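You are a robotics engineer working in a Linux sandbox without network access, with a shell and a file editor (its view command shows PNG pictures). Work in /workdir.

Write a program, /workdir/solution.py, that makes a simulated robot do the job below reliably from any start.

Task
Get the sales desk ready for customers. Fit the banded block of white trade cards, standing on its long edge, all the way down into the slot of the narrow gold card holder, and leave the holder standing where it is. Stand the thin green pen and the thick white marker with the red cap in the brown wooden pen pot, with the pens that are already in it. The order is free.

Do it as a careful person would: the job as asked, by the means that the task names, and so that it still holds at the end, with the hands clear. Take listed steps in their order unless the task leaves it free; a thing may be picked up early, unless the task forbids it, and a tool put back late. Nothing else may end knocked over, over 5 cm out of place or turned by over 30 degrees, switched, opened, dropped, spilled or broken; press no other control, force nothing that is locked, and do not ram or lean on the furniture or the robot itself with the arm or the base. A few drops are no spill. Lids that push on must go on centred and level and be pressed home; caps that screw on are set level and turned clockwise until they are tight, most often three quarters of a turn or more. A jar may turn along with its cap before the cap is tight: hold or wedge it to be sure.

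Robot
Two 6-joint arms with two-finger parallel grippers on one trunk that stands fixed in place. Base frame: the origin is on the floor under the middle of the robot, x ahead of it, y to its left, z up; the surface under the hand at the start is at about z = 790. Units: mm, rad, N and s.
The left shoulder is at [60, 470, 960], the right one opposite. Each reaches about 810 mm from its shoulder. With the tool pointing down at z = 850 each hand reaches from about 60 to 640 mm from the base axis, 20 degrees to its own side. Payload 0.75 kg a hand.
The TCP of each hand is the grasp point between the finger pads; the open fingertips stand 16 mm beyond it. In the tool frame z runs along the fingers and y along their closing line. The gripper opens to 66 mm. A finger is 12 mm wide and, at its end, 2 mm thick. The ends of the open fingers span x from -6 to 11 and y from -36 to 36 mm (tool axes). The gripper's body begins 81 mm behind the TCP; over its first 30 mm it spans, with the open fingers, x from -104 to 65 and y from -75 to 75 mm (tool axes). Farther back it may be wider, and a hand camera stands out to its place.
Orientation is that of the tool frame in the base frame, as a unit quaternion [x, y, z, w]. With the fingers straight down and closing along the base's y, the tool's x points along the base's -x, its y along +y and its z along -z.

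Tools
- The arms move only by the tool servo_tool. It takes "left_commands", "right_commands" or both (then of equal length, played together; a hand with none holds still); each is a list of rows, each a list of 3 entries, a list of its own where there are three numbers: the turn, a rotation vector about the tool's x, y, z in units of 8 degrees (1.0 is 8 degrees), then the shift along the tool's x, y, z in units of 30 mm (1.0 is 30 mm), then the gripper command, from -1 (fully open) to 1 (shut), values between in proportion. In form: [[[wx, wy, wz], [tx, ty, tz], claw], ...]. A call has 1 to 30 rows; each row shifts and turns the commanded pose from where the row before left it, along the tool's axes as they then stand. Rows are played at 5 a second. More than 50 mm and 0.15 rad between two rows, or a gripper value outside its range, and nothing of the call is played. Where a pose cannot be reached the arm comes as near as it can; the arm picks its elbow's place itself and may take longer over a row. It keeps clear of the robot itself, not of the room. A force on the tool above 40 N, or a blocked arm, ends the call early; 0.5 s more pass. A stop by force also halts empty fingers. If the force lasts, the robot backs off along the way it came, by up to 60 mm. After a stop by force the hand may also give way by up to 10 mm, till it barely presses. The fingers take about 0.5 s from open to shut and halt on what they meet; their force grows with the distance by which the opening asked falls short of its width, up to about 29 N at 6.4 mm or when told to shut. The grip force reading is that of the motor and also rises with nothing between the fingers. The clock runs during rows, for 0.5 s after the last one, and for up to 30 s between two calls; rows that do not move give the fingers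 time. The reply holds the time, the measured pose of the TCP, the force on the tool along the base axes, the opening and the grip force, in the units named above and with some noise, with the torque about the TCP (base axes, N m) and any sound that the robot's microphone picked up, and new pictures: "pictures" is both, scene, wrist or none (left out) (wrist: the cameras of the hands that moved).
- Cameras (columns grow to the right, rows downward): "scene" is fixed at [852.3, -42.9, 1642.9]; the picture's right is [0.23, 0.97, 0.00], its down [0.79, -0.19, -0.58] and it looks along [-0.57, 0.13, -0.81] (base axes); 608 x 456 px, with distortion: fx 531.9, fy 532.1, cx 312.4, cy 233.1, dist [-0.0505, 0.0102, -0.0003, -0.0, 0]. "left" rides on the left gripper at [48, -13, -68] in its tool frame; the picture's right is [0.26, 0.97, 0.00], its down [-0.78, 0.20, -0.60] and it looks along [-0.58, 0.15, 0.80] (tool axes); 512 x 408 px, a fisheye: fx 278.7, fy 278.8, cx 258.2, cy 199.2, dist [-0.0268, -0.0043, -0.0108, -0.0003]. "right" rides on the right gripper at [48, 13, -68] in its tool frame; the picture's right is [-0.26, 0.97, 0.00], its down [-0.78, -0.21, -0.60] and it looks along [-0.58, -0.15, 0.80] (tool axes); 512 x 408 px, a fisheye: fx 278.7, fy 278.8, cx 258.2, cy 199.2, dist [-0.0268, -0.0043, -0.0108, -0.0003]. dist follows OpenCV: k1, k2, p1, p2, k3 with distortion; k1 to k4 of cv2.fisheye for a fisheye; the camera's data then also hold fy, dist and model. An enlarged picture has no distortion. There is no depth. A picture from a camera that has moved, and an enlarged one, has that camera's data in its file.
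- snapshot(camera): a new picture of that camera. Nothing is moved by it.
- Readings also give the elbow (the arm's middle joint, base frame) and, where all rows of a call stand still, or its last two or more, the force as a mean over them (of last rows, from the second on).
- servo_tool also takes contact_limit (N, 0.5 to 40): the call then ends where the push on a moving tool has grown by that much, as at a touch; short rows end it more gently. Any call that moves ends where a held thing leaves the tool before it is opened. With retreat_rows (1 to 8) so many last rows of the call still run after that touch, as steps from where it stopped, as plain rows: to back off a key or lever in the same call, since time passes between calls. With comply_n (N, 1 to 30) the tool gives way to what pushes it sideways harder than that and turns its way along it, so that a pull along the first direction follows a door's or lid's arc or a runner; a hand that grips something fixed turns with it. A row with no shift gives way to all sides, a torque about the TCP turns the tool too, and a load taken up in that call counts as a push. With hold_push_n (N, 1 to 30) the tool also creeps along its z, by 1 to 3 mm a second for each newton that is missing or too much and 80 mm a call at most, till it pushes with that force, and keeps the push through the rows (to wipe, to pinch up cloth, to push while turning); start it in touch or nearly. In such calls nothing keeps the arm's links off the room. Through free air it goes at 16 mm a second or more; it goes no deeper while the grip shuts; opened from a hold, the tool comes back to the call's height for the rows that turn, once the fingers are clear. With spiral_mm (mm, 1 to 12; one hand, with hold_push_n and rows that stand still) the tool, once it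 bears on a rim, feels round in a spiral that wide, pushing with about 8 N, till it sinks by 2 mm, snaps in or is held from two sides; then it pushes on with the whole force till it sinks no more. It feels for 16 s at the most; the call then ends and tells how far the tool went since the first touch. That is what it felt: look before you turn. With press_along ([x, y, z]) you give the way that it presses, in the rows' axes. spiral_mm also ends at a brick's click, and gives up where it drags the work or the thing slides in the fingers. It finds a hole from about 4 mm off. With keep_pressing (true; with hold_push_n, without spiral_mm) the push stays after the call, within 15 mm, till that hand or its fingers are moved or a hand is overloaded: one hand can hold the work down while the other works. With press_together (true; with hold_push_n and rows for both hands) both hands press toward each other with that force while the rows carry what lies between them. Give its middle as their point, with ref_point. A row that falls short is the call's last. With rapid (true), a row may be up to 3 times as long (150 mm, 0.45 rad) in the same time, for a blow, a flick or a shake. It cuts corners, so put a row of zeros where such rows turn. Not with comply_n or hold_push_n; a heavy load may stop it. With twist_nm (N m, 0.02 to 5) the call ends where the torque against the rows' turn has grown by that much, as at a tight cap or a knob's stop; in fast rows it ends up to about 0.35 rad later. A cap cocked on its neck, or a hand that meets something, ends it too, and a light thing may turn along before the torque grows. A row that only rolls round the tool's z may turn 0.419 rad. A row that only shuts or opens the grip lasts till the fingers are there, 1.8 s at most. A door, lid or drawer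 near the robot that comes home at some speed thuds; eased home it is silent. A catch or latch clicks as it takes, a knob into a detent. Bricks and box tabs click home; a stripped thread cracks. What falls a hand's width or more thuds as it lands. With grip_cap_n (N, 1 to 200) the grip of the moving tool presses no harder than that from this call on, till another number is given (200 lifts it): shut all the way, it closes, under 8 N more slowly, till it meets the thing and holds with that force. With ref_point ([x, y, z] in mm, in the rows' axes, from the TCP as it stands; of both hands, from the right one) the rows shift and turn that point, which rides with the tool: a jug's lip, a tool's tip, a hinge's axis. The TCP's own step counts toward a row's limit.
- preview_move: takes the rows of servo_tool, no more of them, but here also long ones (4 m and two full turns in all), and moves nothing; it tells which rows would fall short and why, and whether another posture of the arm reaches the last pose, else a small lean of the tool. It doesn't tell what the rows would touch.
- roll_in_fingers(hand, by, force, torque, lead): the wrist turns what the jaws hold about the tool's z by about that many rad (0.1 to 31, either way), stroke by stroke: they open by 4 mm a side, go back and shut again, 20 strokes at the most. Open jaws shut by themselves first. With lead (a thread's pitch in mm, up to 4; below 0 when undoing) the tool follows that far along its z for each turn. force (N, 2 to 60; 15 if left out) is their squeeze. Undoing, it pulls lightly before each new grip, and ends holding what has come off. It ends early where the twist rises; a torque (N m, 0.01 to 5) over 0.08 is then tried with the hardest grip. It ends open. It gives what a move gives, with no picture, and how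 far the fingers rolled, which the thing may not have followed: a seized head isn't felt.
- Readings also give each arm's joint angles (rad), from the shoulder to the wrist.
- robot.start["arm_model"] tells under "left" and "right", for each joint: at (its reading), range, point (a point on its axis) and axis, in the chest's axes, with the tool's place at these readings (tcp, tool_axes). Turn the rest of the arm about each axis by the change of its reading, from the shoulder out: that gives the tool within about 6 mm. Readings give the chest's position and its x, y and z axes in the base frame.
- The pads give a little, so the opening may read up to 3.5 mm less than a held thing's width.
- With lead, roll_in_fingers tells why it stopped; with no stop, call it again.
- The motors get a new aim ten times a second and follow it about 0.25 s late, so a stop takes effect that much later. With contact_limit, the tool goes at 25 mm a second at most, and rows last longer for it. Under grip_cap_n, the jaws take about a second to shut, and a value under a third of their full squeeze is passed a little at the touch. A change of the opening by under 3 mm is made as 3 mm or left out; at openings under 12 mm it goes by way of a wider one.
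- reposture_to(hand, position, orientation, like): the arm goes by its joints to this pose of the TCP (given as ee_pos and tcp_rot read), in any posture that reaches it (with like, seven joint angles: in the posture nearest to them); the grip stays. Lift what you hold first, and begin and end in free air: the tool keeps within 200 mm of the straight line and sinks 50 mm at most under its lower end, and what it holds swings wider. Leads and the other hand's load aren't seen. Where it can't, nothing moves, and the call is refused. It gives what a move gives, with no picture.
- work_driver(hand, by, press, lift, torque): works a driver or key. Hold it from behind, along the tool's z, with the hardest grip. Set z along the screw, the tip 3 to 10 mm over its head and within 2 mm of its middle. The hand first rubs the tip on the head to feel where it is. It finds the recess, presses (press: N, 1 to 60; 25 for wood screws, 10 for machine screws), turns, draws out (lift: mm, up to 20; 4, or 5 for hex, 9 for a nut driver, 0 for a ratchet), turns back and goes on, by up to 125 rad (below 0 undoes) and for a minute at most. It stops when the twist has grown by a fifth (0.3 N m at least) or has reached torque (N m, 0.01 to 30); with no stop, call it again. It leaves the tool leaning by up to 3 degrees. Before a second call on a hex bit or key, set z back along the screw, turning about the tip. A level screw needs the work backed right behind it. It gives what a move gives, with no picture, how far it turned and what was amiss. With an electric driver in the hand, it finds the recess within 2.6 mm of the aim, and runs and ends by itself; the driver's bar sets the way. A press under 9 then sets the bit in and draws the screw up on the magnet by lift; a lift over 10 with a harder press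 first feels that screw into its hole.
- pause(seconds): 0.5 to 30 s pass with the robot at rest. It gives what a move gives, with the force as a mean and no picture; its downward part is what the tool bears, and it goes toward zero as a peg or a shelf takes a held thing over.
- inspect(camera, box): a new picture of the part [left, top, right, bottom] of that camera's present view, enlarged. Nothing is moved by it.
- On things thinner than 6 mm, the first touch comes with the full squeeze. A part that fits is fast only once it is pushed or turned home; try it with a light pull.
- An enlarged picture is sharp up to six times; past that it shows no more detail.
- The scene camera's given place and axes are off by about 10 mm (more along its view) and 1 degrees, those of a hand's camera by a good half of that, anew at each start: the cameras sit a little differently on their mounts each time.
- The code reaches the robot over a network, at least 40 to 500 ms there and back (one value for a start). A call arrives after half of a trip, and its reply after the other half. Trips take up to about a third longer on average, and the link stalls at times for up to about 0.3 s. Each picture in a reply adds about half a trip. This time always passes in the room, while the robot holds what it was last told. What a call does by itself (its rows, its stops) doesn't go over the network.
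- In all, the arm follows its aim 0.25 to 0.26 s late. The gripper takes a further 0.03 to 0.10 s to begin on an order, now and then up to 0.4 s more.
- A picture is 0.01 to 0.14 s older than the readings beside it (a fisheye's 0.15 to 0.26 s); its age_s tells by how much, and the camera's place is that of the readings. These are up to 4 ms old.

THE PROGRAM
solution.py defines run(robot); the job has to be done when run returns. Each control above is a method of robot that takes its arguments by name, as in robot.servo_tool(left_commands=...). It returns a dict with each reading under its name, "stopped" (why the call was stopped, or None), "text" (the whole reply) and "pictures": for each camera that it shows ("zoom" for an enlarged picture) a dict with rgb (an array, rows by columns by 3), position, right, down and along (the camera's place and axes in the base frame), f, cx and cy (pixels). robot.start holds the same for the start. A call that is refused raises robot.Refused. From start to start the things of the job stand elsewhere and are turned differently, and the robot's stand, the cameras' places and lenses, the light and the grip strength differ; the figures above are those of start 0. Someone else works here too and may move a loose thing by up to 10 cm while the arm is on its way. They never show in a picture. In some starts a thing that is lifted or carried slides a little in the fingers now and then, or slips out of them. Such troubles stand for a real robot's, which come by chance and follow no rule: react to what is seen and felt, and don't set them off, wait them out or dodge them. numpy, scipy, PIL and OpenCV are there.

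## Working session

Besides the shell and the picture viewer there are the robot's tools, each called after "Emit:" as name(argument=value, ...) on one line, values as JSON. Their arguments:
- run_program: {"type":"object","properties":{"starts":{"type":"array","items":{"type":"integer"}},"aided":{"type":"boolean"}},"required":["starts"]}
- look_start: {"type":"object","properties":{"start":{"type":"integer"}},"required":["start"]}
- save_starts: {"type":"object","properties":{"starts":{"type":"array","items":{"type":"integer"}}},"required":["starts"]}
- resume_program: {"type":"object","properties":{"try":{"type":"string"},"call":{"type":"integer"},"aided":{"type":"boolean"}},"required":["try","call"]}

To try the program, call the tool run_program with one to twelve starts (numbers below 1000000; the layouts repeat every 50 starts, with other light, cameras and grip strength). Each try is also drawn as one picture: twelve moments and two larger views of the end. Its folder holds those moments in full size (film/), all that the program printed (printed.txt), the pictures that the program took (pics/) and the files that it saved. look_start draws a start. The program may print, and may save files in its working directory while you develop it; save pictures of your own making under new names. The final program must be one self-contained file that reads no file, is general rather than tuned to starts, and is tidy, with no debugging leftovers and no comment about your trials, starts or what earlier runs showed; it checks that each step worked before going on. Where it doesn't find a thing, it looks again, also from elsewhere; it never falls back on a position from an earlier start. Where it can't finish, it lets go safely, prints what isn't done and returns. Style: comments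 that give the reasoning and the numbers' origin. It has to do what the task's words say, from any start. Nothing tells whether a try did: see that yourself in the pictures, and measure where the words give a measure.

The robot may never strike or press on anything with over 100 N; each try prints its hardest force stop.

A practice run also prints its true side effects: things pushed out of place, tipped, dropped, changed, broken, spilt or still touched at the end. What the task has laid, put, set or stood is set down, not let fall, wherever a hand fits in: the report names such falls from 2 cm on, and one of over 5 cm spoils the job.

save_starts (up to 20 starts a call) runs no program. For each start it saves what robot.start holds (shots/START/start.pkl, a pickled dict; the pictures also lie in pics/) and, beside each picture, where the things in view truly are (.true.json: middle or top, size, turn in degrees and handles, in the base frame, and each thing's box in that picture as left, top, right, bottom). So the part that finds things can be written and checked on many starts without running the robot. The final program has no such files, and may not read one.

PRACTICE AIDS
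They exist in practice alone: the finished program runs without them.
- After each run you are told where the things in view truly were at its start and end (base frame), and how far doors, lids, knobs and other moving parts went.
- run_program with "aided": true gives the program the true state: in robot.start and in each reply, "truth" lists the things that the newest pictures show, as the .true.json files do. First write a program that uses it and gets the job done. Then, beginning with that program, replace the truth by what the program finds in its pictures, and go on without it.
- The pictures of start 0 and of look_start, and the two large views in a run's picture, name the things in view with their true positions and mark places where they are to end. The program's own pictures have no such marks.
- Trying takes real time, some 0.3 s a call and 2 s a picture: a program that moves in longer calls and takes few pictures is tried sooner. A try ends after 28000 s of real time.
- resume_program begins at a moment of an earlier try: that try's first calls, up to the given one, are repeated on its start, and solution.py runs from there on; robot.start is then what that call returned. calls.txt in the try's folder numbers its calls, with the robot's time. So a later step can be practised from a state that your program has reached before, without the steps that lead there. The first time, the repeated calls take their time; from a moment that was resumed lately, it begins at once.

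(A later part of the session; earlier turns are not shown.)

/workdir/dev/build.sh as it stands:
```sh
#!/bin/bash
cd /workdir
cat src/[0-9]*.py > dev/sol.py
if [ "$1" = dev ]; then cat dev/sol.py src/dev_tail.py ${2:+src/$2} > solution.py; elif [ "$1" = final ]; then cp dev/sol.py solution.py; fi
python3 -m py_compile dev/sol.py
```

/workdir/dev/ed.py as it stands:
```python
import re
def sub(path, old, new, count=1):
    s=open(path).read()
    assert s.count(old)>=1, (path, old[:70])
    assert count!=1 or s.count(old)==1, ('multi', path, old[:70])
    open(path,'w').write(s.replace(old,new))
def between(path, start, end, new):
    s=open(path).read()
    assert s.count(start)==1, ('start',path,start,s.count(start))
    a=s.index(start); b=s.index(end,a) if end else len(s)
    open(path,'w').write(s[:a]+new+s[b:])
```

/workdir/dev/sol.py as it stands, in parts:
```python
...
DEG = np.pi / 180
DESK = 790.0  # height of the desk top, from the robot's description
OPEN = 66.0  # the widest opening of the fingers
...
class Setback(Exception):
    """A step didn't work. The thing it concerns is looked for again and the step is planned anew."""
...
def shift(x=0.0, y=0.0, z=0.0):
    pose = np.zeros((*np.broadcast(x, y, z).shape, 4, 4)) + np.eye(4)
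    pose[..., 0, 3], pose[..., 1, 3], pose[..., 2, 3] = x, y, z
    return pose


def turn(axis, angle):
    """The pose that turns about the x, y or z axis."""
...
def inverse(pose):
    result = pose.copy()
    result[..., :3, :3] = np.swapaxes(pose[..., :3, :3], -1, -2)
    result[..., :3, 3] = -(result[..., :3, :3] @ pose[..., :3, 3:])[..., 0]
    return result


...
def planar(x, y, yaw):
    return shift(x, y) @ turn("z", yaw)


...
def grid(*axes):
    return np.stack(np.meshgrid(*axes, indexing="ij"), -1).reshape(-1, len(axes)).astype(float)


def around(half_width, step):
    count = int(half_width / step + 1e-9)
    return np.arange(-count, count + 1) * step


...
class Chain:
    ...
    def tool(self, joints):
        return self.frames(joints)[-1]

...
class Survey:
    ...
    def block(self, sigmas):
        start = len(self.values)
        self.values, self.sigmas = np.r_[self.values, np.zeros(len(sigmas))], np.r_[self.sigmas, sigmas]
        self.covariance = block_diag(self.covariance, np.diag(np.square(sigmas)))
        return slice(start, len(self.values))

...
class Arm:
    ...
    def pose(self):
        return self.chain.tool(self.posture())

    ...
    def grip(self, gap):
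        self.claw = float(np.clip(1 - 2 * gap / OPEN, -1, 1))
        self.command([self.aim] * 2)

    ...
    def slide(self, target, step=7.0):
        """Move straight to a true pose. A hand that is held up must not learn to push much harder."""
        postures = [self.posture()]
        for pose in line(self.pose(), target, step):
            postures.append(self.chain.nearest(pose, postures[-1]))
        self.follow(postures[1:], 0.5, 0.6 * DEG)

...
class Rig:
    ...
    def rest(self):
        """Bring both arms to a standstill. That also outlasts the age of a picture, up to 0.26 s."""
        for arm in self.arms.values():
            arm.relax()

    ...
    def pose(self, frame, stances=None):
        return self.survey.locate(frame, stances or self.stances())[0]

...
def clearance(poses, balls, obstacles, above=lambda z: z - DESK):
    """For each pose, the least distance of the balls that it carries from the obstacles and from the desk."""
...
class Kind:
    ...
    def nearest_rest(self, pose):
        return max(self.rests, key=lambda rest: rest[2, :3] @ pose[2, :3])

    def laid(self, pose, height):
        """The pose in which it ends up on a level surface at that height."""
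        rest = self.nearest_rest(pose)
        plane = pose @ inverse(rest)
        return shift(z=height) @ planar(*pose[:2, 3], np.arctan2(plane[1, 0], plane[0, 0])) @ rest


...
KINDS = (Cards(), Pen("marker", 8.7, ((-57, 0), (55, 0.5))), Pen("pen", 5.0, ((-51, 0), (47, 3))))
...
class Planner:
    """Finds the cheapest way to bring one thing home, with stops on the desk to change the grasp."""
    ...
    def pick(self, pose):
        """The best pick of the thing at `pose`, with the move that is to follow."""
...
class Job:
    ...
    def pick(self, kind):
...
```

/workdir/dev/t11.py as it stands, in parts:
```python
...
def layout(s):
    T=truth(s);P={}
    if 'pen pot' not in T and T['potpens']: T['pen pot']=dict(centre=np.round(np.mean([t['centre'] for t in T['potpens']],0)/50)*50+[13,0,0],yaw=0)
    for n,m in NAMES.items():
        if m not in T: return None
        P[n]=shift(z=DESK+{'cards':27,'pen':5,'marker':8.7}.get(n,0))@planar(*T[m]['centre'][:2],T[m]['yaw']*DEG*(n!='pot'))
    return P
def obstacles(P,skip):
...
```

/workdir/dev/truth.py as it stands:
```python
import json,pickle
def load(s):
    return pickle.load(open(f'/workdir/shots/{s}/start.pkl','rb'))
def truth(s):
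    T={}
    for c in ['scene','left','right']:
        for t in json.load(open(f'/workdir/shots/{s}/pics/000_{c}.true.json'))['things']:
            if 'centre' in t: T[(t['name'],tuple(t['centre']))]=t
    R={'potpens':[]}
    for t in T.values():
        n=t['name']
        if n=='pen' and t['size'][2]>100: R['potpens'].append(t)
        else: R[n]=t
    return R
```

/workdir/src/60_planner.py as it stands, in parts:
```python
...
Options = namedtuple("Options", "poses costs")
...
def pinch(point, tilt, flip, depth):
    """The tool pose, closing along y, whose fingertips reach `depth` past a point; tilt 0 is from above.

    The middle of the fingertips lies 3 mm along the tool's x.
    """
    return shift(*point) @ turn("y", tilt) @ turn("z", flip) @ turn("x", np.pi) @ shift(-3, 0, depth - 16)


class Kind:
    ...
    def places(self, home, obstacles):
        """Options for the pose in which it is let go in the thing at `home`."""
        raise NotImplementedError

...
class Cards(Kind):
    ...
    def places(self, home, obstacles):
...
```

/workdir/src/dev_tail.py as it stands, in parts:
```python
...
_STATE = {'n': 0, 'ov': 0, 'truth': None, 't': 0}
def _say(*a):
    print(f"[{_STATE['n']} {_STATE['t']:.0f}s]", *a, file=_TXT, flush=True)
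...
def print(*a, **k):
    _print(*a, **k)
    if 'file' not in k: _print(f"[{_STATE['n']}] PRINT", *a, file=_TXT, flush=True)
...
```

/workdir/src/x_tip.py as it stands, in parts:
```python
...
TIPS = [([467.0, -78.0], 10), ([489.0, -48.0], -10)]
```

Emit:
run_program(starts=[12,13,15,17,18,19], aided=true)

```text
start 12: the program ran to its end; ended at 719 s after 447 calls; force stops 0; side effects: none; picture: runs/013_start12/film.png
truly, at the start (base frame, mm): banded trade cards middle [467.0, -78.0, 817.0], turned -80.0 degrees; card holder middle [564.0, -85.0, 817.0], turned -73.0 degrees; pen middle [493.0, 144.0, 795.0], turned -174.0 degrees; marker pen middle [495.0, -336.0, 799.0], turned -69.0 degrees; pen middle [588.0, 240.0, 871.0], turned -157.0 degrees; pen middle [602.0, 274.0, 871.0], turned 113.0 degrees; pen middle [623.0, 226.0, 871.0], turned -67.0 degrees; pen pot middle [613.0, 250.0, 847.0], turned 90.0 degrees; pen middle [637.0, 260.0, 871.0], turned 23.0 degrees; monitor middle [730.0, -200.0, 995.0], turned -90.0 degrees; desk cash drawer middle [465.0, -22.0, 651.0], slid to 0.0 (shut 0.0, open 304.0)
truly, at the end (base frame, mm): banded trade cards middle [573.0, -90.0, 820.0], turned 107.0 degrees; card holder middle [567.0, -92.0, 817.0], turned -73.0 degrees; pen middle [602.0, 223.0, 866.0], turned -117.0 degrees; pen pot top [613.0, 250.0, 796.0], turned 90.0 degrees; marker pen middle [621.0, 269.0, 863.0], turned -34.0 degrees; pen middle [588.0, 240.0, 871.0], turned -157.0 degrees; pen middle [602.0, 274.0, 871.0], turned 113.0 degrees; pen pot middle [613.0, 250.0, 847.0], turned 90.0 degrees; pen middle [623.0, 226.0, 871.0], turned -67.0 degrees; pen middle [640.0, 251.0, 870.0], turned 25.0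 degrees
truly, parts that move: desk cash drawer slides from 0 (shut) to 304 (open) mm: 0 at the start, 0 to 0 on the way, 0 at the end; desk keyboard tray slides from 0 (shut) to 240 (open) mm: 0 at the start, 0 to 0 on the way, 0 at the end; monitor power switch turns from -7 (shut) to 7 (open) degrees: -7 at the start, -7 to -7 on the way, -7 at the end
Setback: the right hand is held up on its way down.
Setback: the right hand is held up on its way down.
Setback: the right hand is held up on its way down.
Setback: the right hand is held up on its way down.
Setback: the right hand is held up on its way down.
Setback: the right hand is held up on its way down.
The cards: seen in the holder.
The marker: seen in the pot.
The pen: seen in the pot.

start 13: the program ran to its end; ended at 773 s after 478 calls; force stops 0; side effects: none; picture: runs/013_start13/film.png
truly, at the start (base frame, mm): banded trade cards middle [489.0, -48.0, 817.0], turned -28.0 degrees; card holder middle [483.0, 42.0, 817.0], turned 28.0 degrees; pen middle [512.0, 182.0, 795.0], turned 126.0 degrees; marker pen middle [597.0, -249.0, 799.0], turned 43.0 degrees; desk cash drawer middle [515.0, -22.0, 651.0], slid to 0.0 (shut 0.0, open 304.0); pen middle [638.0, 240.0, 871.0], turned -157.0 degrees
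truly, at the end (base frame, mm): banded trade cards middle [481.0, 47.0, 820.0], turned 28.0 degrees; card holder middle [483.0, 43.0, 817.0], turned 28.0 degrees; pen middle [691.0, 238.0, 867.0], turned 163.0 degrees; pen pot top [662.0, 250.0, 796.0], turned 90.0 degrees; marker pen middle [642.0, 256.0, 863.0], turned -34.0 degrees; pen middle [639.0, 237.0, 870.0], turned -159.0 degrees; pen middle [661.0, 277.0, 870.0], turned 115.0 degrees; pen pot middle [662.0, 250.0, 847.0], turned 90.0 degrees; pen middle [673.0, 226.0, 871.0], turned -67.0 degrees; pen middle [687.0, 259.0, 871.0], turned 23.0 degrees
truly, parts that move: desk cash drawer slides from 0 (shut) to 304 (open) mm: 0 at the start, 0 to 0 on the way, 0 at the end; monitor power switch turns from -7 (shut) to 7 (open) degrees: -7 at the start, -7 to -7 on the way, -7 at the end; side cabinet top drawer slides from 0 (shut) to 360 (open) mm: 0 at the start, 0 to 0 on the way, 0 at the end
Setback: the right hand is held up on its way down.
Setback: the right hand is held up on its way down.
Setback: the right hand is held up on its way down.
Setback: the right hand is held up on its way down.
Setback: the right hand is held up on its way down.
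Setback: the right hand is held up on its way down.
Setback: the right arm was stopped: stopped in row 8 (right hand): the held thing left the tool; the commanded pose is now the measured one.
The cards: seen in the holder.
The marker: seen in the pot.
The pen: seen in the pot.

start 15: the program ran to its end; ended at 548 s after 340 calls; force stops 0; side effects: card pack tipped; picture: runs/013_start15/film.png
truly, at the start (base frame, mm): banded trade cards middle [512.0, -170.0, 817.0], turned 145.0 degrees; card holder middle [548.0, 136.0, 817.0], turned -173.0 degrees; pen middle [384.0, 204.0, 795.0], turned -153.0 degrees; marker pen middle [437.0, -331.0, 799.0], turned 137.0 degrees; pen middle [588.0, 240.0, 871.0], turned -157.0 degrees; pen middle [602.0, 274.0, 871.0], turned 113.0 degrees; pen middle [623.0, 226.0, 871.0], turned -67.0 degrees; pen pot middle [613.0, 250.0, 847.0], turned 90.0 degrees; pen middle [637.0, 260.0, 871.0], turned 23.0 degrees; monitor middle [730.0, -200.0, 995.0], turned -90.0 degrees; desk cash drawer middle [465.0, -22.0, 651.0], slid to 0.0 (shut 0.0, open 304.0); monitor power switch middle [675.0, -280.0, 807.0], turned to -7.0 degrees (shut -7.0, open 7.0)
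truly, at the end (base frame, mm): banded trade cards middle [490.0, 79.0, 800.0], turned 133.0 degrees; card holder middle [548.0, 136.0, 817.0], turned -173.0 degrees; pen middle [599.0, 225.0, 867.0], turned 63.0 degrees; pen pot top [613.0, 250.0, 796.0], turned 90.0 degrees; marker pen middle [619.0, 269.0, 863.0], turned -26.0 degrees; pen middle [586.0, 251.0, 870.0], turned -158.0 degrees; pen middle [601.0, 273.0, 871.0], turned 111.0 degrees; pen pot middle [613.0, 250.0, 847.0], turned 90.0 degrees; pen middle [623.0, 226.0, 871.0], turned -67.0 degrees; pen middle [637.0, 260.0, 871.0], turned 23.0 degrees
truly, parts that move: desk cash drawer slides from 0 (shut) to 304 (open) mm: 0 at the start, 0 to 0 on the way, 0 at the end; monitor power switch turns from -7 (shut) to 7 (open) degrees: -7 at the start, -7 to -7 on the way, -7 at the end; desk keyboard tray slides from 0 (shut) to 240 (open) mm: 0 at the start, 0 to 0 on the way, 0 at the end
Setback: the left arm was stopped: stopped in row 12 (left hand): the held thing left the tool; the commanded pose is now the measured one.
Setback: no hand can bring the cards to the holder.
Setback: no hand can bring the cards to the holder.
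Setback: no hand can bring the cards to the holder.
Setback: no hand can bring the cards to the holder.
Setback: no hand can bring the cards to the holder.
Setback: no hand can bring the cards to the holder.
Setback: no hand can bring the cards to the holder.
Setback: no hand can bring the cards to the holder.
Setback: no hand can bring the cards to the holder.
Setback: no hand can bring the cards to the holder.
Setback: no hand can bring the cards to the holder.
Setback: no hand can bring the cards to the holder.
Setback: no hand can bring the cards to the holder.
Setback: no hand can bring the cards to the holder.
The cards: NOT in the holder.
The marker: seen in the pot.
The pen: seen in the pot.

start 17: the program ran to its end; ended at 419 s after 283 calls; force stops 0; side effects: none; picture: runs/013_start17/film.png
truly, at the start (base frame, mm): banded trade cards middle [495.0, -90.0, 817.0], turned 35.0 degrees; card holder middle [536.0, 40.0, 817.0], turned -48.0 degrees; pen middle [392.0, 124.0, 795.0], turned 170.0 degrees; marker pen middle [412.0, -320.0, 799.0], turned -169.0 degrees; pen middle [588.0, 240.0, 871.0], turned -157.0 degrees; pen middle [602.0, 274.0, 871.0], turned 113.0 degrees; pen middle [623.0, 226.0, 871.0], turned -67.0 degrees
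truly, at the end (base frame, mm): banded trade cards middle [538.0, 41.0, 820.0], turned 133.0 degrees; card holder middle [536.0, 40.0, 817.0], turned -48.0 degrees; pen middle [585.0, 259.0, 866.0], turned 161.0 degrees; pen pot top [612.0, 250.0, 796.0], turned 90.0 degrees; marker pen middle [623.0, 268.0, 863.0], turned -28.0 degrees; pen middle [588.0, 240.0, 871.0], turned -157.0 degrees; pen middle [602.0, 274.0, 871.0], turned 113.0 degrees; pen pot middle [612.0, 250.0, 847.0], turned 90.0 degrees; pen middle [623.0, 226.0, 871.0], turned -67.0 degrees; pen middle [640.0, 251.0, 870.0], turned 27.0 degrees
truly, parts that move: desk keyboard tray slides from 0 (shut) to 240 (open) mm: 0 at the start, 0 to 0 on the way, 0 at the end; desk cash drawer slides from 0 (shut) to 304 (open) mm: 0 at the start, 0 to 0 on the way, 0 at the end; monitor power switch turns from -7 (shut) to 7 (open) degrees: -7 at the start, -7 to -7 on the way, -7 at the end; side cabinet top drawer slides from 0 (shut) to 360 (open) mm: 0 at the start, 0 to 0 on the way, 0 at the end
The cards: seen in the holder.
The marker: seen in the pot.
The pen: seen in the pot.

start 18: the program ran to its end; ended at 467 s after 295 calls; force stops 0; side effects: none; picture: runs/013_start18/film.png
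truly, at the start (base frame, mm): banded trade cards middle [465.0, -163.0, 817.0], turned -101.0 degrees; card holder middle [570.0, -40.0, 817.0], turned -131.0 degrees; pen middle [564.0, 117.0, 795.0], turned 124.0 degrees; pen pot top [663.0, 250.0, 796.0], turned 90.0 degrees; marker pen middle [570.0, -347.0, 799.0], turned 60.0 degrees; pen middle [638.0, 240.0, 871.0], turned -157.0 degrees; pen middle [652.0, 274.0, 871.0], turned 113.0 degrees; pen middle [673.0, 226.0, 871.0], turned -67.0 degrees; pen pot middle [663.0, 250.0, 847.0], turned 90.0 degrees; pen middle [687.0, 260.0, 871.0], turned 23.0 degrees
truly, at the end (base frame, mm): banded trade cards middle [574.0, -42.0, 820.0], turned -131.0 degrees; card holder middle [570.0, -40.0, 817.0], turned -131.0 degrees; pen middle [652.0, 223.0, 867.0], turned -120.0 degrees; pen pot top [663.0, 250.0, 796.0], turned 90.0 degrees; marker pen middle [674.0, 270.0, 863.0], turned -27.0 degrees; pen middle [636.0, 251.0, 870.0], turned -158.0 degrees; pen middle [652.0, 274.0, 871.0], turned 113.0 degrees; pen pot middle [663.0, 250.0, 847.0], turned 90.0 degrees; pen middle [673.0, 226.0, 871.0], turned -67.0 degrees; pen middle [687.0, 258.0, 871.0], turned 25.0 degrees
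truly, parts that move: desk cash drawer slides from 0 (shut) to 304 (open) mm: 0 at the start, 0 to 0 on the way, 0 at the end; monitor power switch turns from -7 (shut) to 7 (open) degrees: -7 at the start, -7 to -7 on the way, -7 at the end; desk keyboard tray slides from 0 (shut) to 240 (open) mm: 0 at the start, 0 to 0 on the way, 0 at the end
The cards: seen in the holder.
The marker: seen in the pot.
The pen: seen in the pot.

start 19: the program ran to its end; ended at 450 s after 257 calls; force stops 0; side effects: none; picture: runs/013_start19/film.png
truly, at the start (base frame, mm): banded trade cards middle [346.0, -199.0, 817.0], turned 25.0 degrees; card holder middle [407.0, -23.0, 817.0], turned -145.0 degrees; pen middle [376.0, 105.0, 795.0], turned 31.0 degrees; pen pot top [563.0, 200.0, 796.0], turned 90.0 degrees; marker pen middle [496.0, -366.0, 799.0], turned -152.0 degrees; pen middle [538.0, 190.0, 871.0], turned -157.0 degrees; pen middle [573.0, 176.0, 871.0], turned -67.0 degrees; pen middle [552.0, 224.0, 871.0], turned 113.0 degrees; pen pot middle [563.0, 200.0, 847.0], turned 90.0 degrees; pen middle [587.0, 210.0, 871.0], turned 23.0 degrees; monitor middle [680.0, -250.0, 995.0], turned -90.0 degrees; monitor power switch middle [625.0, -330.0, 807.0], turned to -7.0 degrees (shut -7.0, open 7.0); desk cash drawer middle [415.0, -72.0, 651.0], slid to 0.0 (shut 0.0, open 304.0)
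truly, at the end (base frame, mm): banded trade cards middle [409.0, -26.0, 820.0], turned 35.0 degrees; card holder middle [408.0, -23.0, 817.0], turned -145.0 degrees; pen middle [538.0, 216.0, 867.0], turned -29.0 degrees; pen pot top [563.0, 200.0, 796.0], turned 90.0 degrees; marker pen middle [571.0, 220.0, 863.0], turned -27.0 degrees; pen middle [552.0, 224.0, 871.0], turned 113.0 degrees; pen middle [538.0, 190.0, 871.0], turned -157.0 degrees; pen middle [587.0, 209.0, 871.0], turned 24.0 degrees; pen pot middle [563.0, 200.0, 847.0], turned 90.0 degrees; pen middle [573.0, 176.0, 871.0], turned -67.0 degrees; monitor middle [680.0, -250.0, 995.0], turned -90.0 degrees; monitor power switch middle [625.0, -330.0, 807.0], turned to -7.0 degrees (shut -7.0, open 7.0); flask cap middle [680.0, 570.0, 1028.0], turned 90.0 degrees
truly, parts that move: monitor power switch turns from -7 (shut) to 7 (open) degrees: -7 at the start, -7 to -7 on the way, -7 at the end; desk cash drawer slides from 0 (shut) to 304 (open) mm: 0 at the start, 0 to 0 on the way, 0 at the end; desk keyboard tray slides from 0 (shut) to 240 (open) mm: 0 at the start, 0 to 0 on the way, 0 at the end
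The cards: seen in the holder.
The marker: seen in the pot.
The pen: seen in the pot.
```

```bash
cd /workdir; grep -v "hidden\|off \[" runs/013_start15/dev.txt | cut -c1-200 | sed -n '24,80p'; grep -h VOTE runs/013_*/dev.txt
```

```text
[46 99s] #20 holder/scene True q 0.97/0.99/1.00 mv 1,1 sg 1.7 sh 0.95 n 277 res 1 f54 at [550. 130. 817.] yaw -173 err [ 1.8 -6.   0.1]
[47 99s] #21 pot/scene True q 0.78/0.85/1.00 mv 1,0 sg 2.0 sh 0.84 n 124 res 5 f60 at [615. 241. 848.] yaw -0 err [ 2.3 -8.6  0.7]
[48 99s] #22 cards/scene True q 0.94/0.90/1.00 mv 1,0 sg 1.8 sh 0.96 n 225 res 1 f66 at [ 512. -177.  817.] yaw -35 err [-0.3 -6.9 -0. ]
[49 99s] #23 marker/scene True q 0.85/0.93/1.00 mv 0,0 sg 2.0 sh 0.87 n 121 res 0 f72 at [ 435. -340.  799.] yaw 136 err [-2.3 -8.8 -0.3]
[50 99s] #24 pen/scene True q 0.89/0.84/1.00 mv 1,1 sg 1.8 sh 0.82 n 89 res 2 f78 at [387. 196. 795.] yaw -154 err [ 2.6 -8.2  0. ]
[50 99s] PLAN cards 15.9 r 0.0 p[ 514. -179.  845.] tilt0 hd-45 q[-0. 80. 68.] | relay r 15.9 p[452. -63. 845.] tilt0 hd30 q[ -0.  86. 106.]
[55 117s] #25 cards/right True q 0.84/0.98/0.97 mv 6,1 sg 1.8 sh 0.97 n 70 res 1 f66 at [ 513. -176.  817.] yaw -35 err [ 1.4 -5.9  0. ]
[56 119s] grip right 40 -> 40.0
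[58 122s] lowered right [ 1.1 -0.9 -0.2] 0.3deg F [3.0, 1.3, 5.4] misses 0.8/-1 1.4/-0
[60 124s] grip right 0 -> 19.1
[64 130s] #26 cards/right True q 0.96/0.98/0.88 mv 6,6 sg 3.0 sh 0.98 n 59 res 0 f186 at [449. -59. 859.] yaw -60 err [ 3.1 -5.2  0.5]
[65 130s] #27 cards/scene True q 0.93/0.98/0.69 mv 13,-5 sg 2.0 sh 0.99 n 147 res 5 f186 at [448. -59. 859.] yaw -60 err [ 2.3 -5.   0.1]
[66 130s] #28 cards/left True q 0.74/0.59/0.98 mv 7,1 sg 4.0 sh 0.88 n 179 res 3 f186 at [449. -59. 859.] yaw -60 err [ 2.6 -5.3  0.2]
[70 138s] lowered right [ 0.7  1.7 -0.1] 0.2deg F [3.7, 2.8, 5.8] misses 0.7/1 1.4/4 0.7/-3 1.7/-1 1.9/-0
[72 140s] grip right 40 -> 40.0
[74 144s] LET GO cards False
[76 145s] #29 holder/scene True q 0.97/0.99/1.00 mv 1,0 sg 1.2 sh 0.91 n 267 res 1 f54 at [551. 131. 817.] yaw -173 err [ 3.1 -5.1 -0. ]
[77 145s] #30 pot/scene True q 0.79/0.84/1.00 mv 2,0 sg 1.5 sh 0.84 n 126 res 4 f60 at [616. 242. 848.] yaw -0 err [ 3.2 -7.8  0.7]
[78 145s] #31 cards/scene True q 0.89/0.90/1.00 mv 2,-1 sg 4.4 sh 0.93 n 209 res 0 f192 at [451. -58. 817.] yaw -60 err [ 1.9 -6.  -0. ]
[79 145s] #32 marker/scene True q 0.91/0.93/1.00 mv 1,0 sg 1.6 sh 0.90 n 125 res 0 f72 at [ 438. -339.  799.] yaw 136 err [ 0.5 -7.9 -0.4]
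[79 145s] PLAN cards 8.5 l 0.9 p[441. -40. 845.] tilt30 hd-60 q[  6.  45. -11.] | HOME l 7.5 p[529. 139. 848.] tilt34 hd-17 q[-20.  38.  64.]
[85 164s] #33 cards/left True q 0.95/1.00/0.98 mv 1,0 sg 2.2 sh 0.98 n 126 res 0 f192 at [451. -58. 817.] yaw -60 err [ 2.  -6.1 -0. ]
[86 166s] grip left 40 -> 40.0
[89 171s] lowered left [-0.2  0.  -1.9] 0.3deg F [3.5, -4.1, 5.2] misses 1.1/2 0.8/2 1.0/-1 1.2/-2 0.6/-2
[91 174s] grip left 0 -> 19.1
[93 180s] STOPPED servo_tool stopped in row 12 (left hand): the held thing left the tool; the commanded pose is now the measured one
[93] PRINT Setback: the left arm was stopped: stopped in row 12 (left hand): the held thing left the tool; the commanded pose is now the measured one.
[95 183s] grip left 22 -> 22.0
[96 183s] #34 holder/scene True q 0.93/0.95/1.00 mv 1,1 sg 1.1 sh 0.84 n 232 res 4 f54 at [551. 131. 817.] yaw -173 err [ 3.1 -5.3 -0. ]
[97 183s] #35 pot/scene True q 0.79/0.84/1.00 mv 2,0 sg 1.4 sh 0.84 n 122 res 4 f60 at [616. 242. 848.] yaw -0 err [ 3.1 -8.3  0.8]
[98 183s] #36 marker/scene True q 0.86/0.93/1.00 mv 1,0 sg 1.5 sh 0.87 n 121 res 0 f72 at [ 437. -339.  799.] yaw 136 err [ 0.5 -7.9 -0.4]
[99 183s] #37 pen/scene True q 0.87/0.85/0.86 mv 1,2 sg 1.4 sh 0.79 n 76 res 3 f78 at [388. 196. 795.] yaw -154 err [ 3.6 -8.2 -0. ]
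[106 196s] #38 cards/scene None q 0.53/0.59/1.00 mv 7,8 
[107 196s] #39 cards/scene None q 0.46/0.04/1.00 mv 4,2 
[108 196s] #40 cards/scene None q 0.37/0.60/1.00 mv 4,1 
[109 196s] #41 cards/scene None q 0.42/-0.15/1.00 mv 4,0 
[109 196s] hunt failed cards scene
[111 196s] #42 cards/left None q 0.31/0.09/1.00 mv 5,2 
[112 196s] #43 cards/left None q 0.50/-0.11/0.86 mv 3,1 
[113 196s] #44 cards/left None q 0.44/-0.14/0.95 mv 10,1 
[114 196s] #45 cards/left None q 0.34/0.11/1.00 mv 13,-1 
[114 196s] hunt failed cards left
[116 196s] #46 cards/right False q 0.27/-0.15/1.00 mv 8,3 
[117 196s] #47 cards/right None q 0.32/-0.20/1.00 mv 7,-9 
[118 196s] #48 cards/right False q -0.15/-0.48/1.00 mv 3,4 
[119 196s] #49 cards/right False q 0.21/-0.15/1.00 mv 2,5 
[119 196s] hunt failed cards right
[120 196s] #50 cards/scene True q 0.95/0.93/1.00 mv 4,0 sg 60.0 sh 0.89 n 205 res 2 f306 at [493.  73. 800.] yaw -47 err [ 3.3 -6.4 -0. ]
[120] PRINT Setback: no hand can bring the cards to the holder.
[122 243s] #51 holder/scene True q 0.98/1.00/0.96 mv 1,1 sg 1.0 sh 0.90 n 240 res 3 f54 at [551. 131. 817.] yaw -173 err [ 3.2 -5.3 -0. ]
[123 243s] #52 pot/scene True q 0.80/0.84/1.00 mv 2,0 sg 1.3 sh 0.82 n 124 res 4 f60 at [616. 242. 848.] yaw -0 err [ 3.1 -8.2  0.9]
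[124 243s] #53 cards/scene True q 0.96/0.93/1.00 mv 1,0 sg 1.0 sh 0.87 n 201 res 1 f306 at [493.  73. 800.] yaw -47 err [ 3.3 -6.4 -0. ]
[125 243s] #54 marker/scene True q 0.86/0.92/1.00 mv 1,0 sg 1.3 sh 0.88 n 123 res 0 f72 at [ 438. -339.  799.] yaw 136 err [ 0.7 -8.  -0.4]
[126 243s] #55 pen/scene True q 0.90/0.88/1.00 mv 1,2 sg 1.3 sh 0.83 n 90 res 1 f78 at [388. 196. 795.] yaw -154 err [ 3.8 -8.3 -0. ]
[126] PRINT Setback: no hand can bring the cards to the holder.
[128 249s] #56 holder/scene True q 0.98/0.99/0.96 mv 0,1 sg 0.9 sh 0.89 n 241 res 2 f54 at [551. 131. 817.] yaw -173 err [ 3.2 -5.3 -0. ]
[129 249s] #57 pot/scene True q 0.79/0.84/1.00 mv 1,0 sg 1.2 sh 0.83 n 125 res 4 f60 at [616. 242. 848.] yaw -0 err [ 3.  -8.4  0.9]
[431 691s] VOTE seated 64.0 [ 0.  7. 30.] raised 50.0
[437 691s] VOTE seated 63.0 [ 0.  7. 30.] raised 48.0
[462 745s] VOTE seated 62.0 [ 0.  7. 30.] raised 37.0
[468 745s] VOTE seated 63.0 [ 0.  7. 30.] raised 37.0
[123 186s] VOTE seated 68.0 [ 0.   3.5 30. ] raised 47.0
[275 405s] VOTE seated 68.0 [ 0.   3.5 30. ] raised 44.0
[102 154s] VOTE seated 66.0 [ 0.   3.5 30. ] raised 45.0
[285 448s] VOTE seated 65.0 [ 0.   3.5 30. ] raised 45.0
[91 166s] VOTE seated 77.0 [ 0.   3.5 30. ] raised 46.0
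[250 434s] VOTE seated 76.0 [ 0.   3.5 30. ] raised 46.0
```

View /workdir/runs/013_start15/film.png

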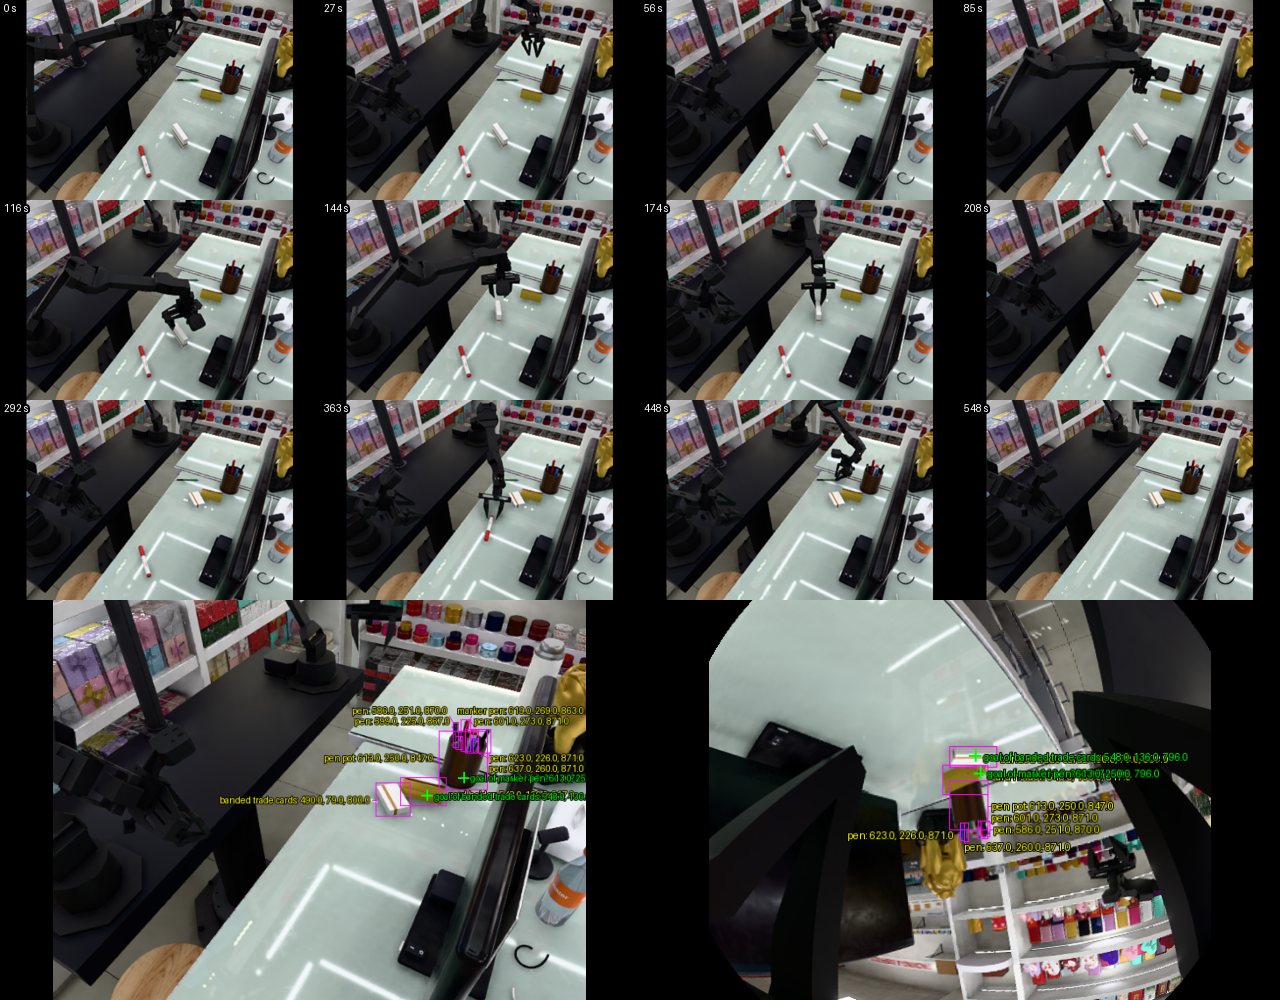

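```bash
cd /workdir && sed -n '1,/^for s in range/p' dev/t11.py | head -n -1 > dev/lay.py && cat > dev/t33.py <<'E'
"""toppled cards at random places: does the planner get them home?  t33 seed count [rest]"""
from lay import *
rng=np.random.default_rng(int(sys.argv[1]));K=KINDS[0]
def chain(P,X):
    o=''
    S=grid(np.arange(P['pot'][0,3]-293+90,600,30),np.arange(-210,200,30))
    for n in range(6):
        pl=Planner(K,chains,obstacles(P,['cards']),P['holder'],(S,np.zeros(len(S))),[])
        try: c,a,G,_,b,last=pl.pick(X)
        except Setback as e: return o+' FAIL'
        X=b.tool@inverse(G);r=[i for i,q in enumerate(K.rests) if q is K.nearest_rest(X)][0]
        o+=f" | {a.side[0]} {a.cost:.0f}+{b.cost:.0f} t{np.degrees(np.arccos(-a.tool[2,2])):.0f}>{np.degrees(np.arccos(-b.tool[2,2])):.0f} {'HOME' if last else 'EENNFF'[r]}"
        if last: return o
        X=K.laid(X,DESK)
    return o+' LOOP FAIL'
if sys.argv[1]=='0':
    P=layout(15);print(chain(P,shift(z=DESK)@planar(490,79,-47*DEG)@K.rests[4]))
for n in range(int(sys.argv[2])):
    for _ in range(200):
        s=int(rng.integers(30));P=layout(s)
        if P is None: continue
        u=rng.uniform(0,1);xy=P['cards'][:2,3]*(1-u)+P['holder'][:2,3]*u+rng.normal(0,35,2)
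        X=shift(z=DESK)@planar(*xy,rng.uniform(0,6.3))@K.rests[int(sys.argv[3]) if len(sys.argv)>3 else 4]
        if clearance(X[None],K.balls,obstacles(P,['cards']),lambda z:z)[0]>0 and xy[0]>P['pot'][0,3]-293+20: break
    t0=time.time();print(s,xy,chain(P,X),f'{time.time()-t0:.0f}s',flush=True)
E
export OMP_NUM_THREADS=1; cd dev; (timeout 280 python3 t33.py 0 14 > /tmp/a.txt & timeout 280 python3 t33.py 1 14 > /tmp/b.txt; wait); cat /tmp/a.txt /tmp/b.txt
```

```text
 FAIL
25 [ 403. -177.]  | r 0+15 t35>55 N | r 0+8 t55>38 HOME 1s
16 [406.  21.]  | l 0+15 t35>55 N | l 0+8 t55>38 HOME 1s
28 [396. -59.]  | r 0+17 t35>55 N | r 0+9 t45>47 HOME 1s
2 [512. -69.]  | r 0+16 t35>55 N | r 0+8 t45>47 HOME 0s
24 [395. -65.]  | r 0+15 t35>55 N | r 0+8 t55>38 HOME 1s
29 [392. -68.]  | r 0+15 t35>55 N | r 0+8 t55>38 HOME 1s
12 [581. -32.]  FAIL 0s
14 [542. -27.]  | l 3+15 t35>55 N | r 0+8 t55>38 HOME 1s
9 [574. 103.]  FAIL 0s
20 [531.  27.]  | r 1+16 t45>45 N | l 0+8 t55>37 HOME 1s
10 [ 363. -207.]  | r 0+15 t35>55 N | r 0+8 t55>38 HOME 1s
18 [487. -71.]  | r 0+15 t35>55 N | r 0+8 t55>38 HOME 0s
17 [433. -41.]  | l 0+15 t35>55 N | l 0+8 t55>38 HOME 0s
6 [415. -32.]  | l 0+15 t35>55 N | l 0+8 t55>38 HOME 1s
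15 [508. -20.]  | r 0+18 t45>45 N | l 1+8 t55>38 HOME 0s
0 [421. -34.]  | r 4+16 t35>55 N | l 0+8 t55>38 HOME 1s
27 [ 432. -199.]  | r 0+15 t35>55 N | r 0+8 t55>38 HOME 1s
6 [406. -50.]  | r 0+15 t35>55 N | r 0+8 t55>38 HOME 1s
27 [ 431. -134.]  | r 5+15 t45>45 N | r 0+8 t55>38 HOME 1s
8 [541.  29.]  FAIL 0s
21 [557. -26.]  | l 0+16 t35>55 N | l 0+8 t55>38 HOME 0s
15 [531. -22.]  | r 0+18 t45>45 N | l 1+8 t55>38 HOME 0s
14 [498.  45.]  FAIL 0s
2 [ 504. -134.]  | r 0+16 t35>55 N | r 0+8 t45>47 HOME 0s
12 [478. -72.]  | l 0+17 t35>55 N | l 0+9 t45>47 HOME 1s
20 [464.  31.]  | l 1+16 t35>55 N | l 0+8 t55>37 HOME 1s
23 [397. -36.]  | r 2+16 t35>55 N | l 1+8 t55>38 HOME 1s
22 [ 455. -114.]  | r 4+18 t35>55 N | r 0+10 t35>56 HOME 1s
```

```bash
cd /workdir && python3 - <<'E'
import sys;sys.path.insert(0,'dev')
from ed import *
P='src/60_planner.py'
between(P,'''        """A toppled block is stood on an end and then on its edge''',"    def places(self, home, obstacles):\n        # A lean",'''        """A toppled block is stood on an end and then on its edge, each time by a hand tilted half way.

        A hand that is tilted less can only shift it to where there is more room for that.
        """
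        up, level = rest[2, :3].round(), inverse(rest) @ shift(*rest[:3, 3])
        tilts = around(60, 10) if up[2] else np.array([-55, -45, -35, -15, 0, 15, 35, 45, 55])
        poses, costs = [], []
        for tilt, flip in itertools.product(tilts * DEG, (0, np.pi)):
            # Grips (x, z, cost). A tilted hand grips toward the end on its own side, so that its body clears the block.
            if up[1]:
                grips = [(x, 2, abs(abs(x) - 24) / 8) for x in around(36, 12) if x * tilt >= 0]
            elif up[0]:
                grips = [(17 * np.sign(tilt), 32 * np.cos(tilt), 0)]
            else:
                # The fingers reach 15 mm down the faces, which keeps them 12 mm above the holder's low walls,
                # or only 10 mm where they have to stay above its plate.
                grips = [(35 * np.sin(tilt), z, extra + 3.2 * tilt ** 2) for z, extra in ((17, 0), (22, 3))]
            poses += [level @ pinch((x, 0, z), tilt, flip, 5) for x, z, _ in grips]
            costs += [cost for _, _, cost in grips]
        return Options(np.array(poses), np.array(costs)), 54.0 if up[1] else 20.0

''')
E
bash dev/build.sh; export OMP_NUM_THREADS=1; cd dev; (timeout 280 python3 t33.py 0 40 > /tmp/a.txt & timeout 280 python3 t33.py 1 40 > /tmp/b.txt; wait); cat /tmp/a.txt /tmp/b.txt | wc -l;  cat /tmp/a.txt /tmp/b.txt | grep "FAIL\| F "; head -5 /tmp/a.txt
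```

```text
81
12 [581. -32.]  | r 15+67 t16>15 F | r 1+15 t35>55 N | r 0+8 t55>38 HOME 2s
9 [574. 103.]  | l 8+68 t18>15 F | l 1+15 t35>55 N | l 0+8 t55>38 HOME 2s
9 [560. 135.]  FAIL 0s
14 [498.  45.]  | l 17+73 t10>0 F | l 2+15 t35>55 N | r 0+8 t55>38 HOME 2s
26 [618. -74.]  FAIL 0s
6 [562. -22.]  FAIL 0s
 | l 32+15 t45>45 N | l 0+8 t55>38 HOME
25 [ 403. -177.]  | r 0+15 t35>55 N | r 0+8 t55>38 HOME 2s
16 [406.  21.]  | l 0+15 t35>55 N | l 0+8 t55>38 HOME 2s
28 [396. -59.]  | r 0+16 t35>55 N | l 0+8 t55>38 HOME 1s
2 [512. -69.]  | r 0+16 t35>55 N | r 0+8 t45>47 HOME 1s
```

```bash
cd /workdir && python3 - <<'E'
import sys;sys.path.insert(0,'dev')
open('src/x_drop.py','w').write('''

_oldpick = Job.pick
def _pick(self, kind):
    plan = _oldpick(self, kind)
    if kind.name == 'cards' and _STATE.get('drop'):
        arm, P = self.arms[plan.pick.side], self.scout.pose(kind.name)
        arm.slide(shift(z=15) @ P @ turn('x', _STATE.pop('drop') * DEG) @ inverse(P) @ arm.pose())
        arm.grip(OPEN)
        raise Setback('test drop')
    return plan
Job.pick = _pick
_run2 = run
def run(robot):
    c = [t['centre'] for t in robot.start.get('truth') or [] if t['name'] == 'banded trade cards']
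    for where, tip in TIPS:
        if c and np.hypot(*(np.array(c[0][:2]) - where)) < 3: _STATE['drop'] = tip; _say('DROP', tip)
    _run2(robot)
''')
from truth import *
T=[(list(map(float,truth(s)['banded trade cards']['centre'][:2])),t) for s,t in((22,28),(23,-28),(24,28),(25,-28))]
open('src/x_drop.py','a').write(f'TIPS = {T}\n');print(T)
E
bash dev/build.sh dev x_drop.py && cp dev/sol.py dev/sol014.py
```

```text
[([496.0, -130.0], 28), ([408.0, -68.0], -28), ([430.0, -202.0], 28), ([377.0, -252.0], -28)]
```

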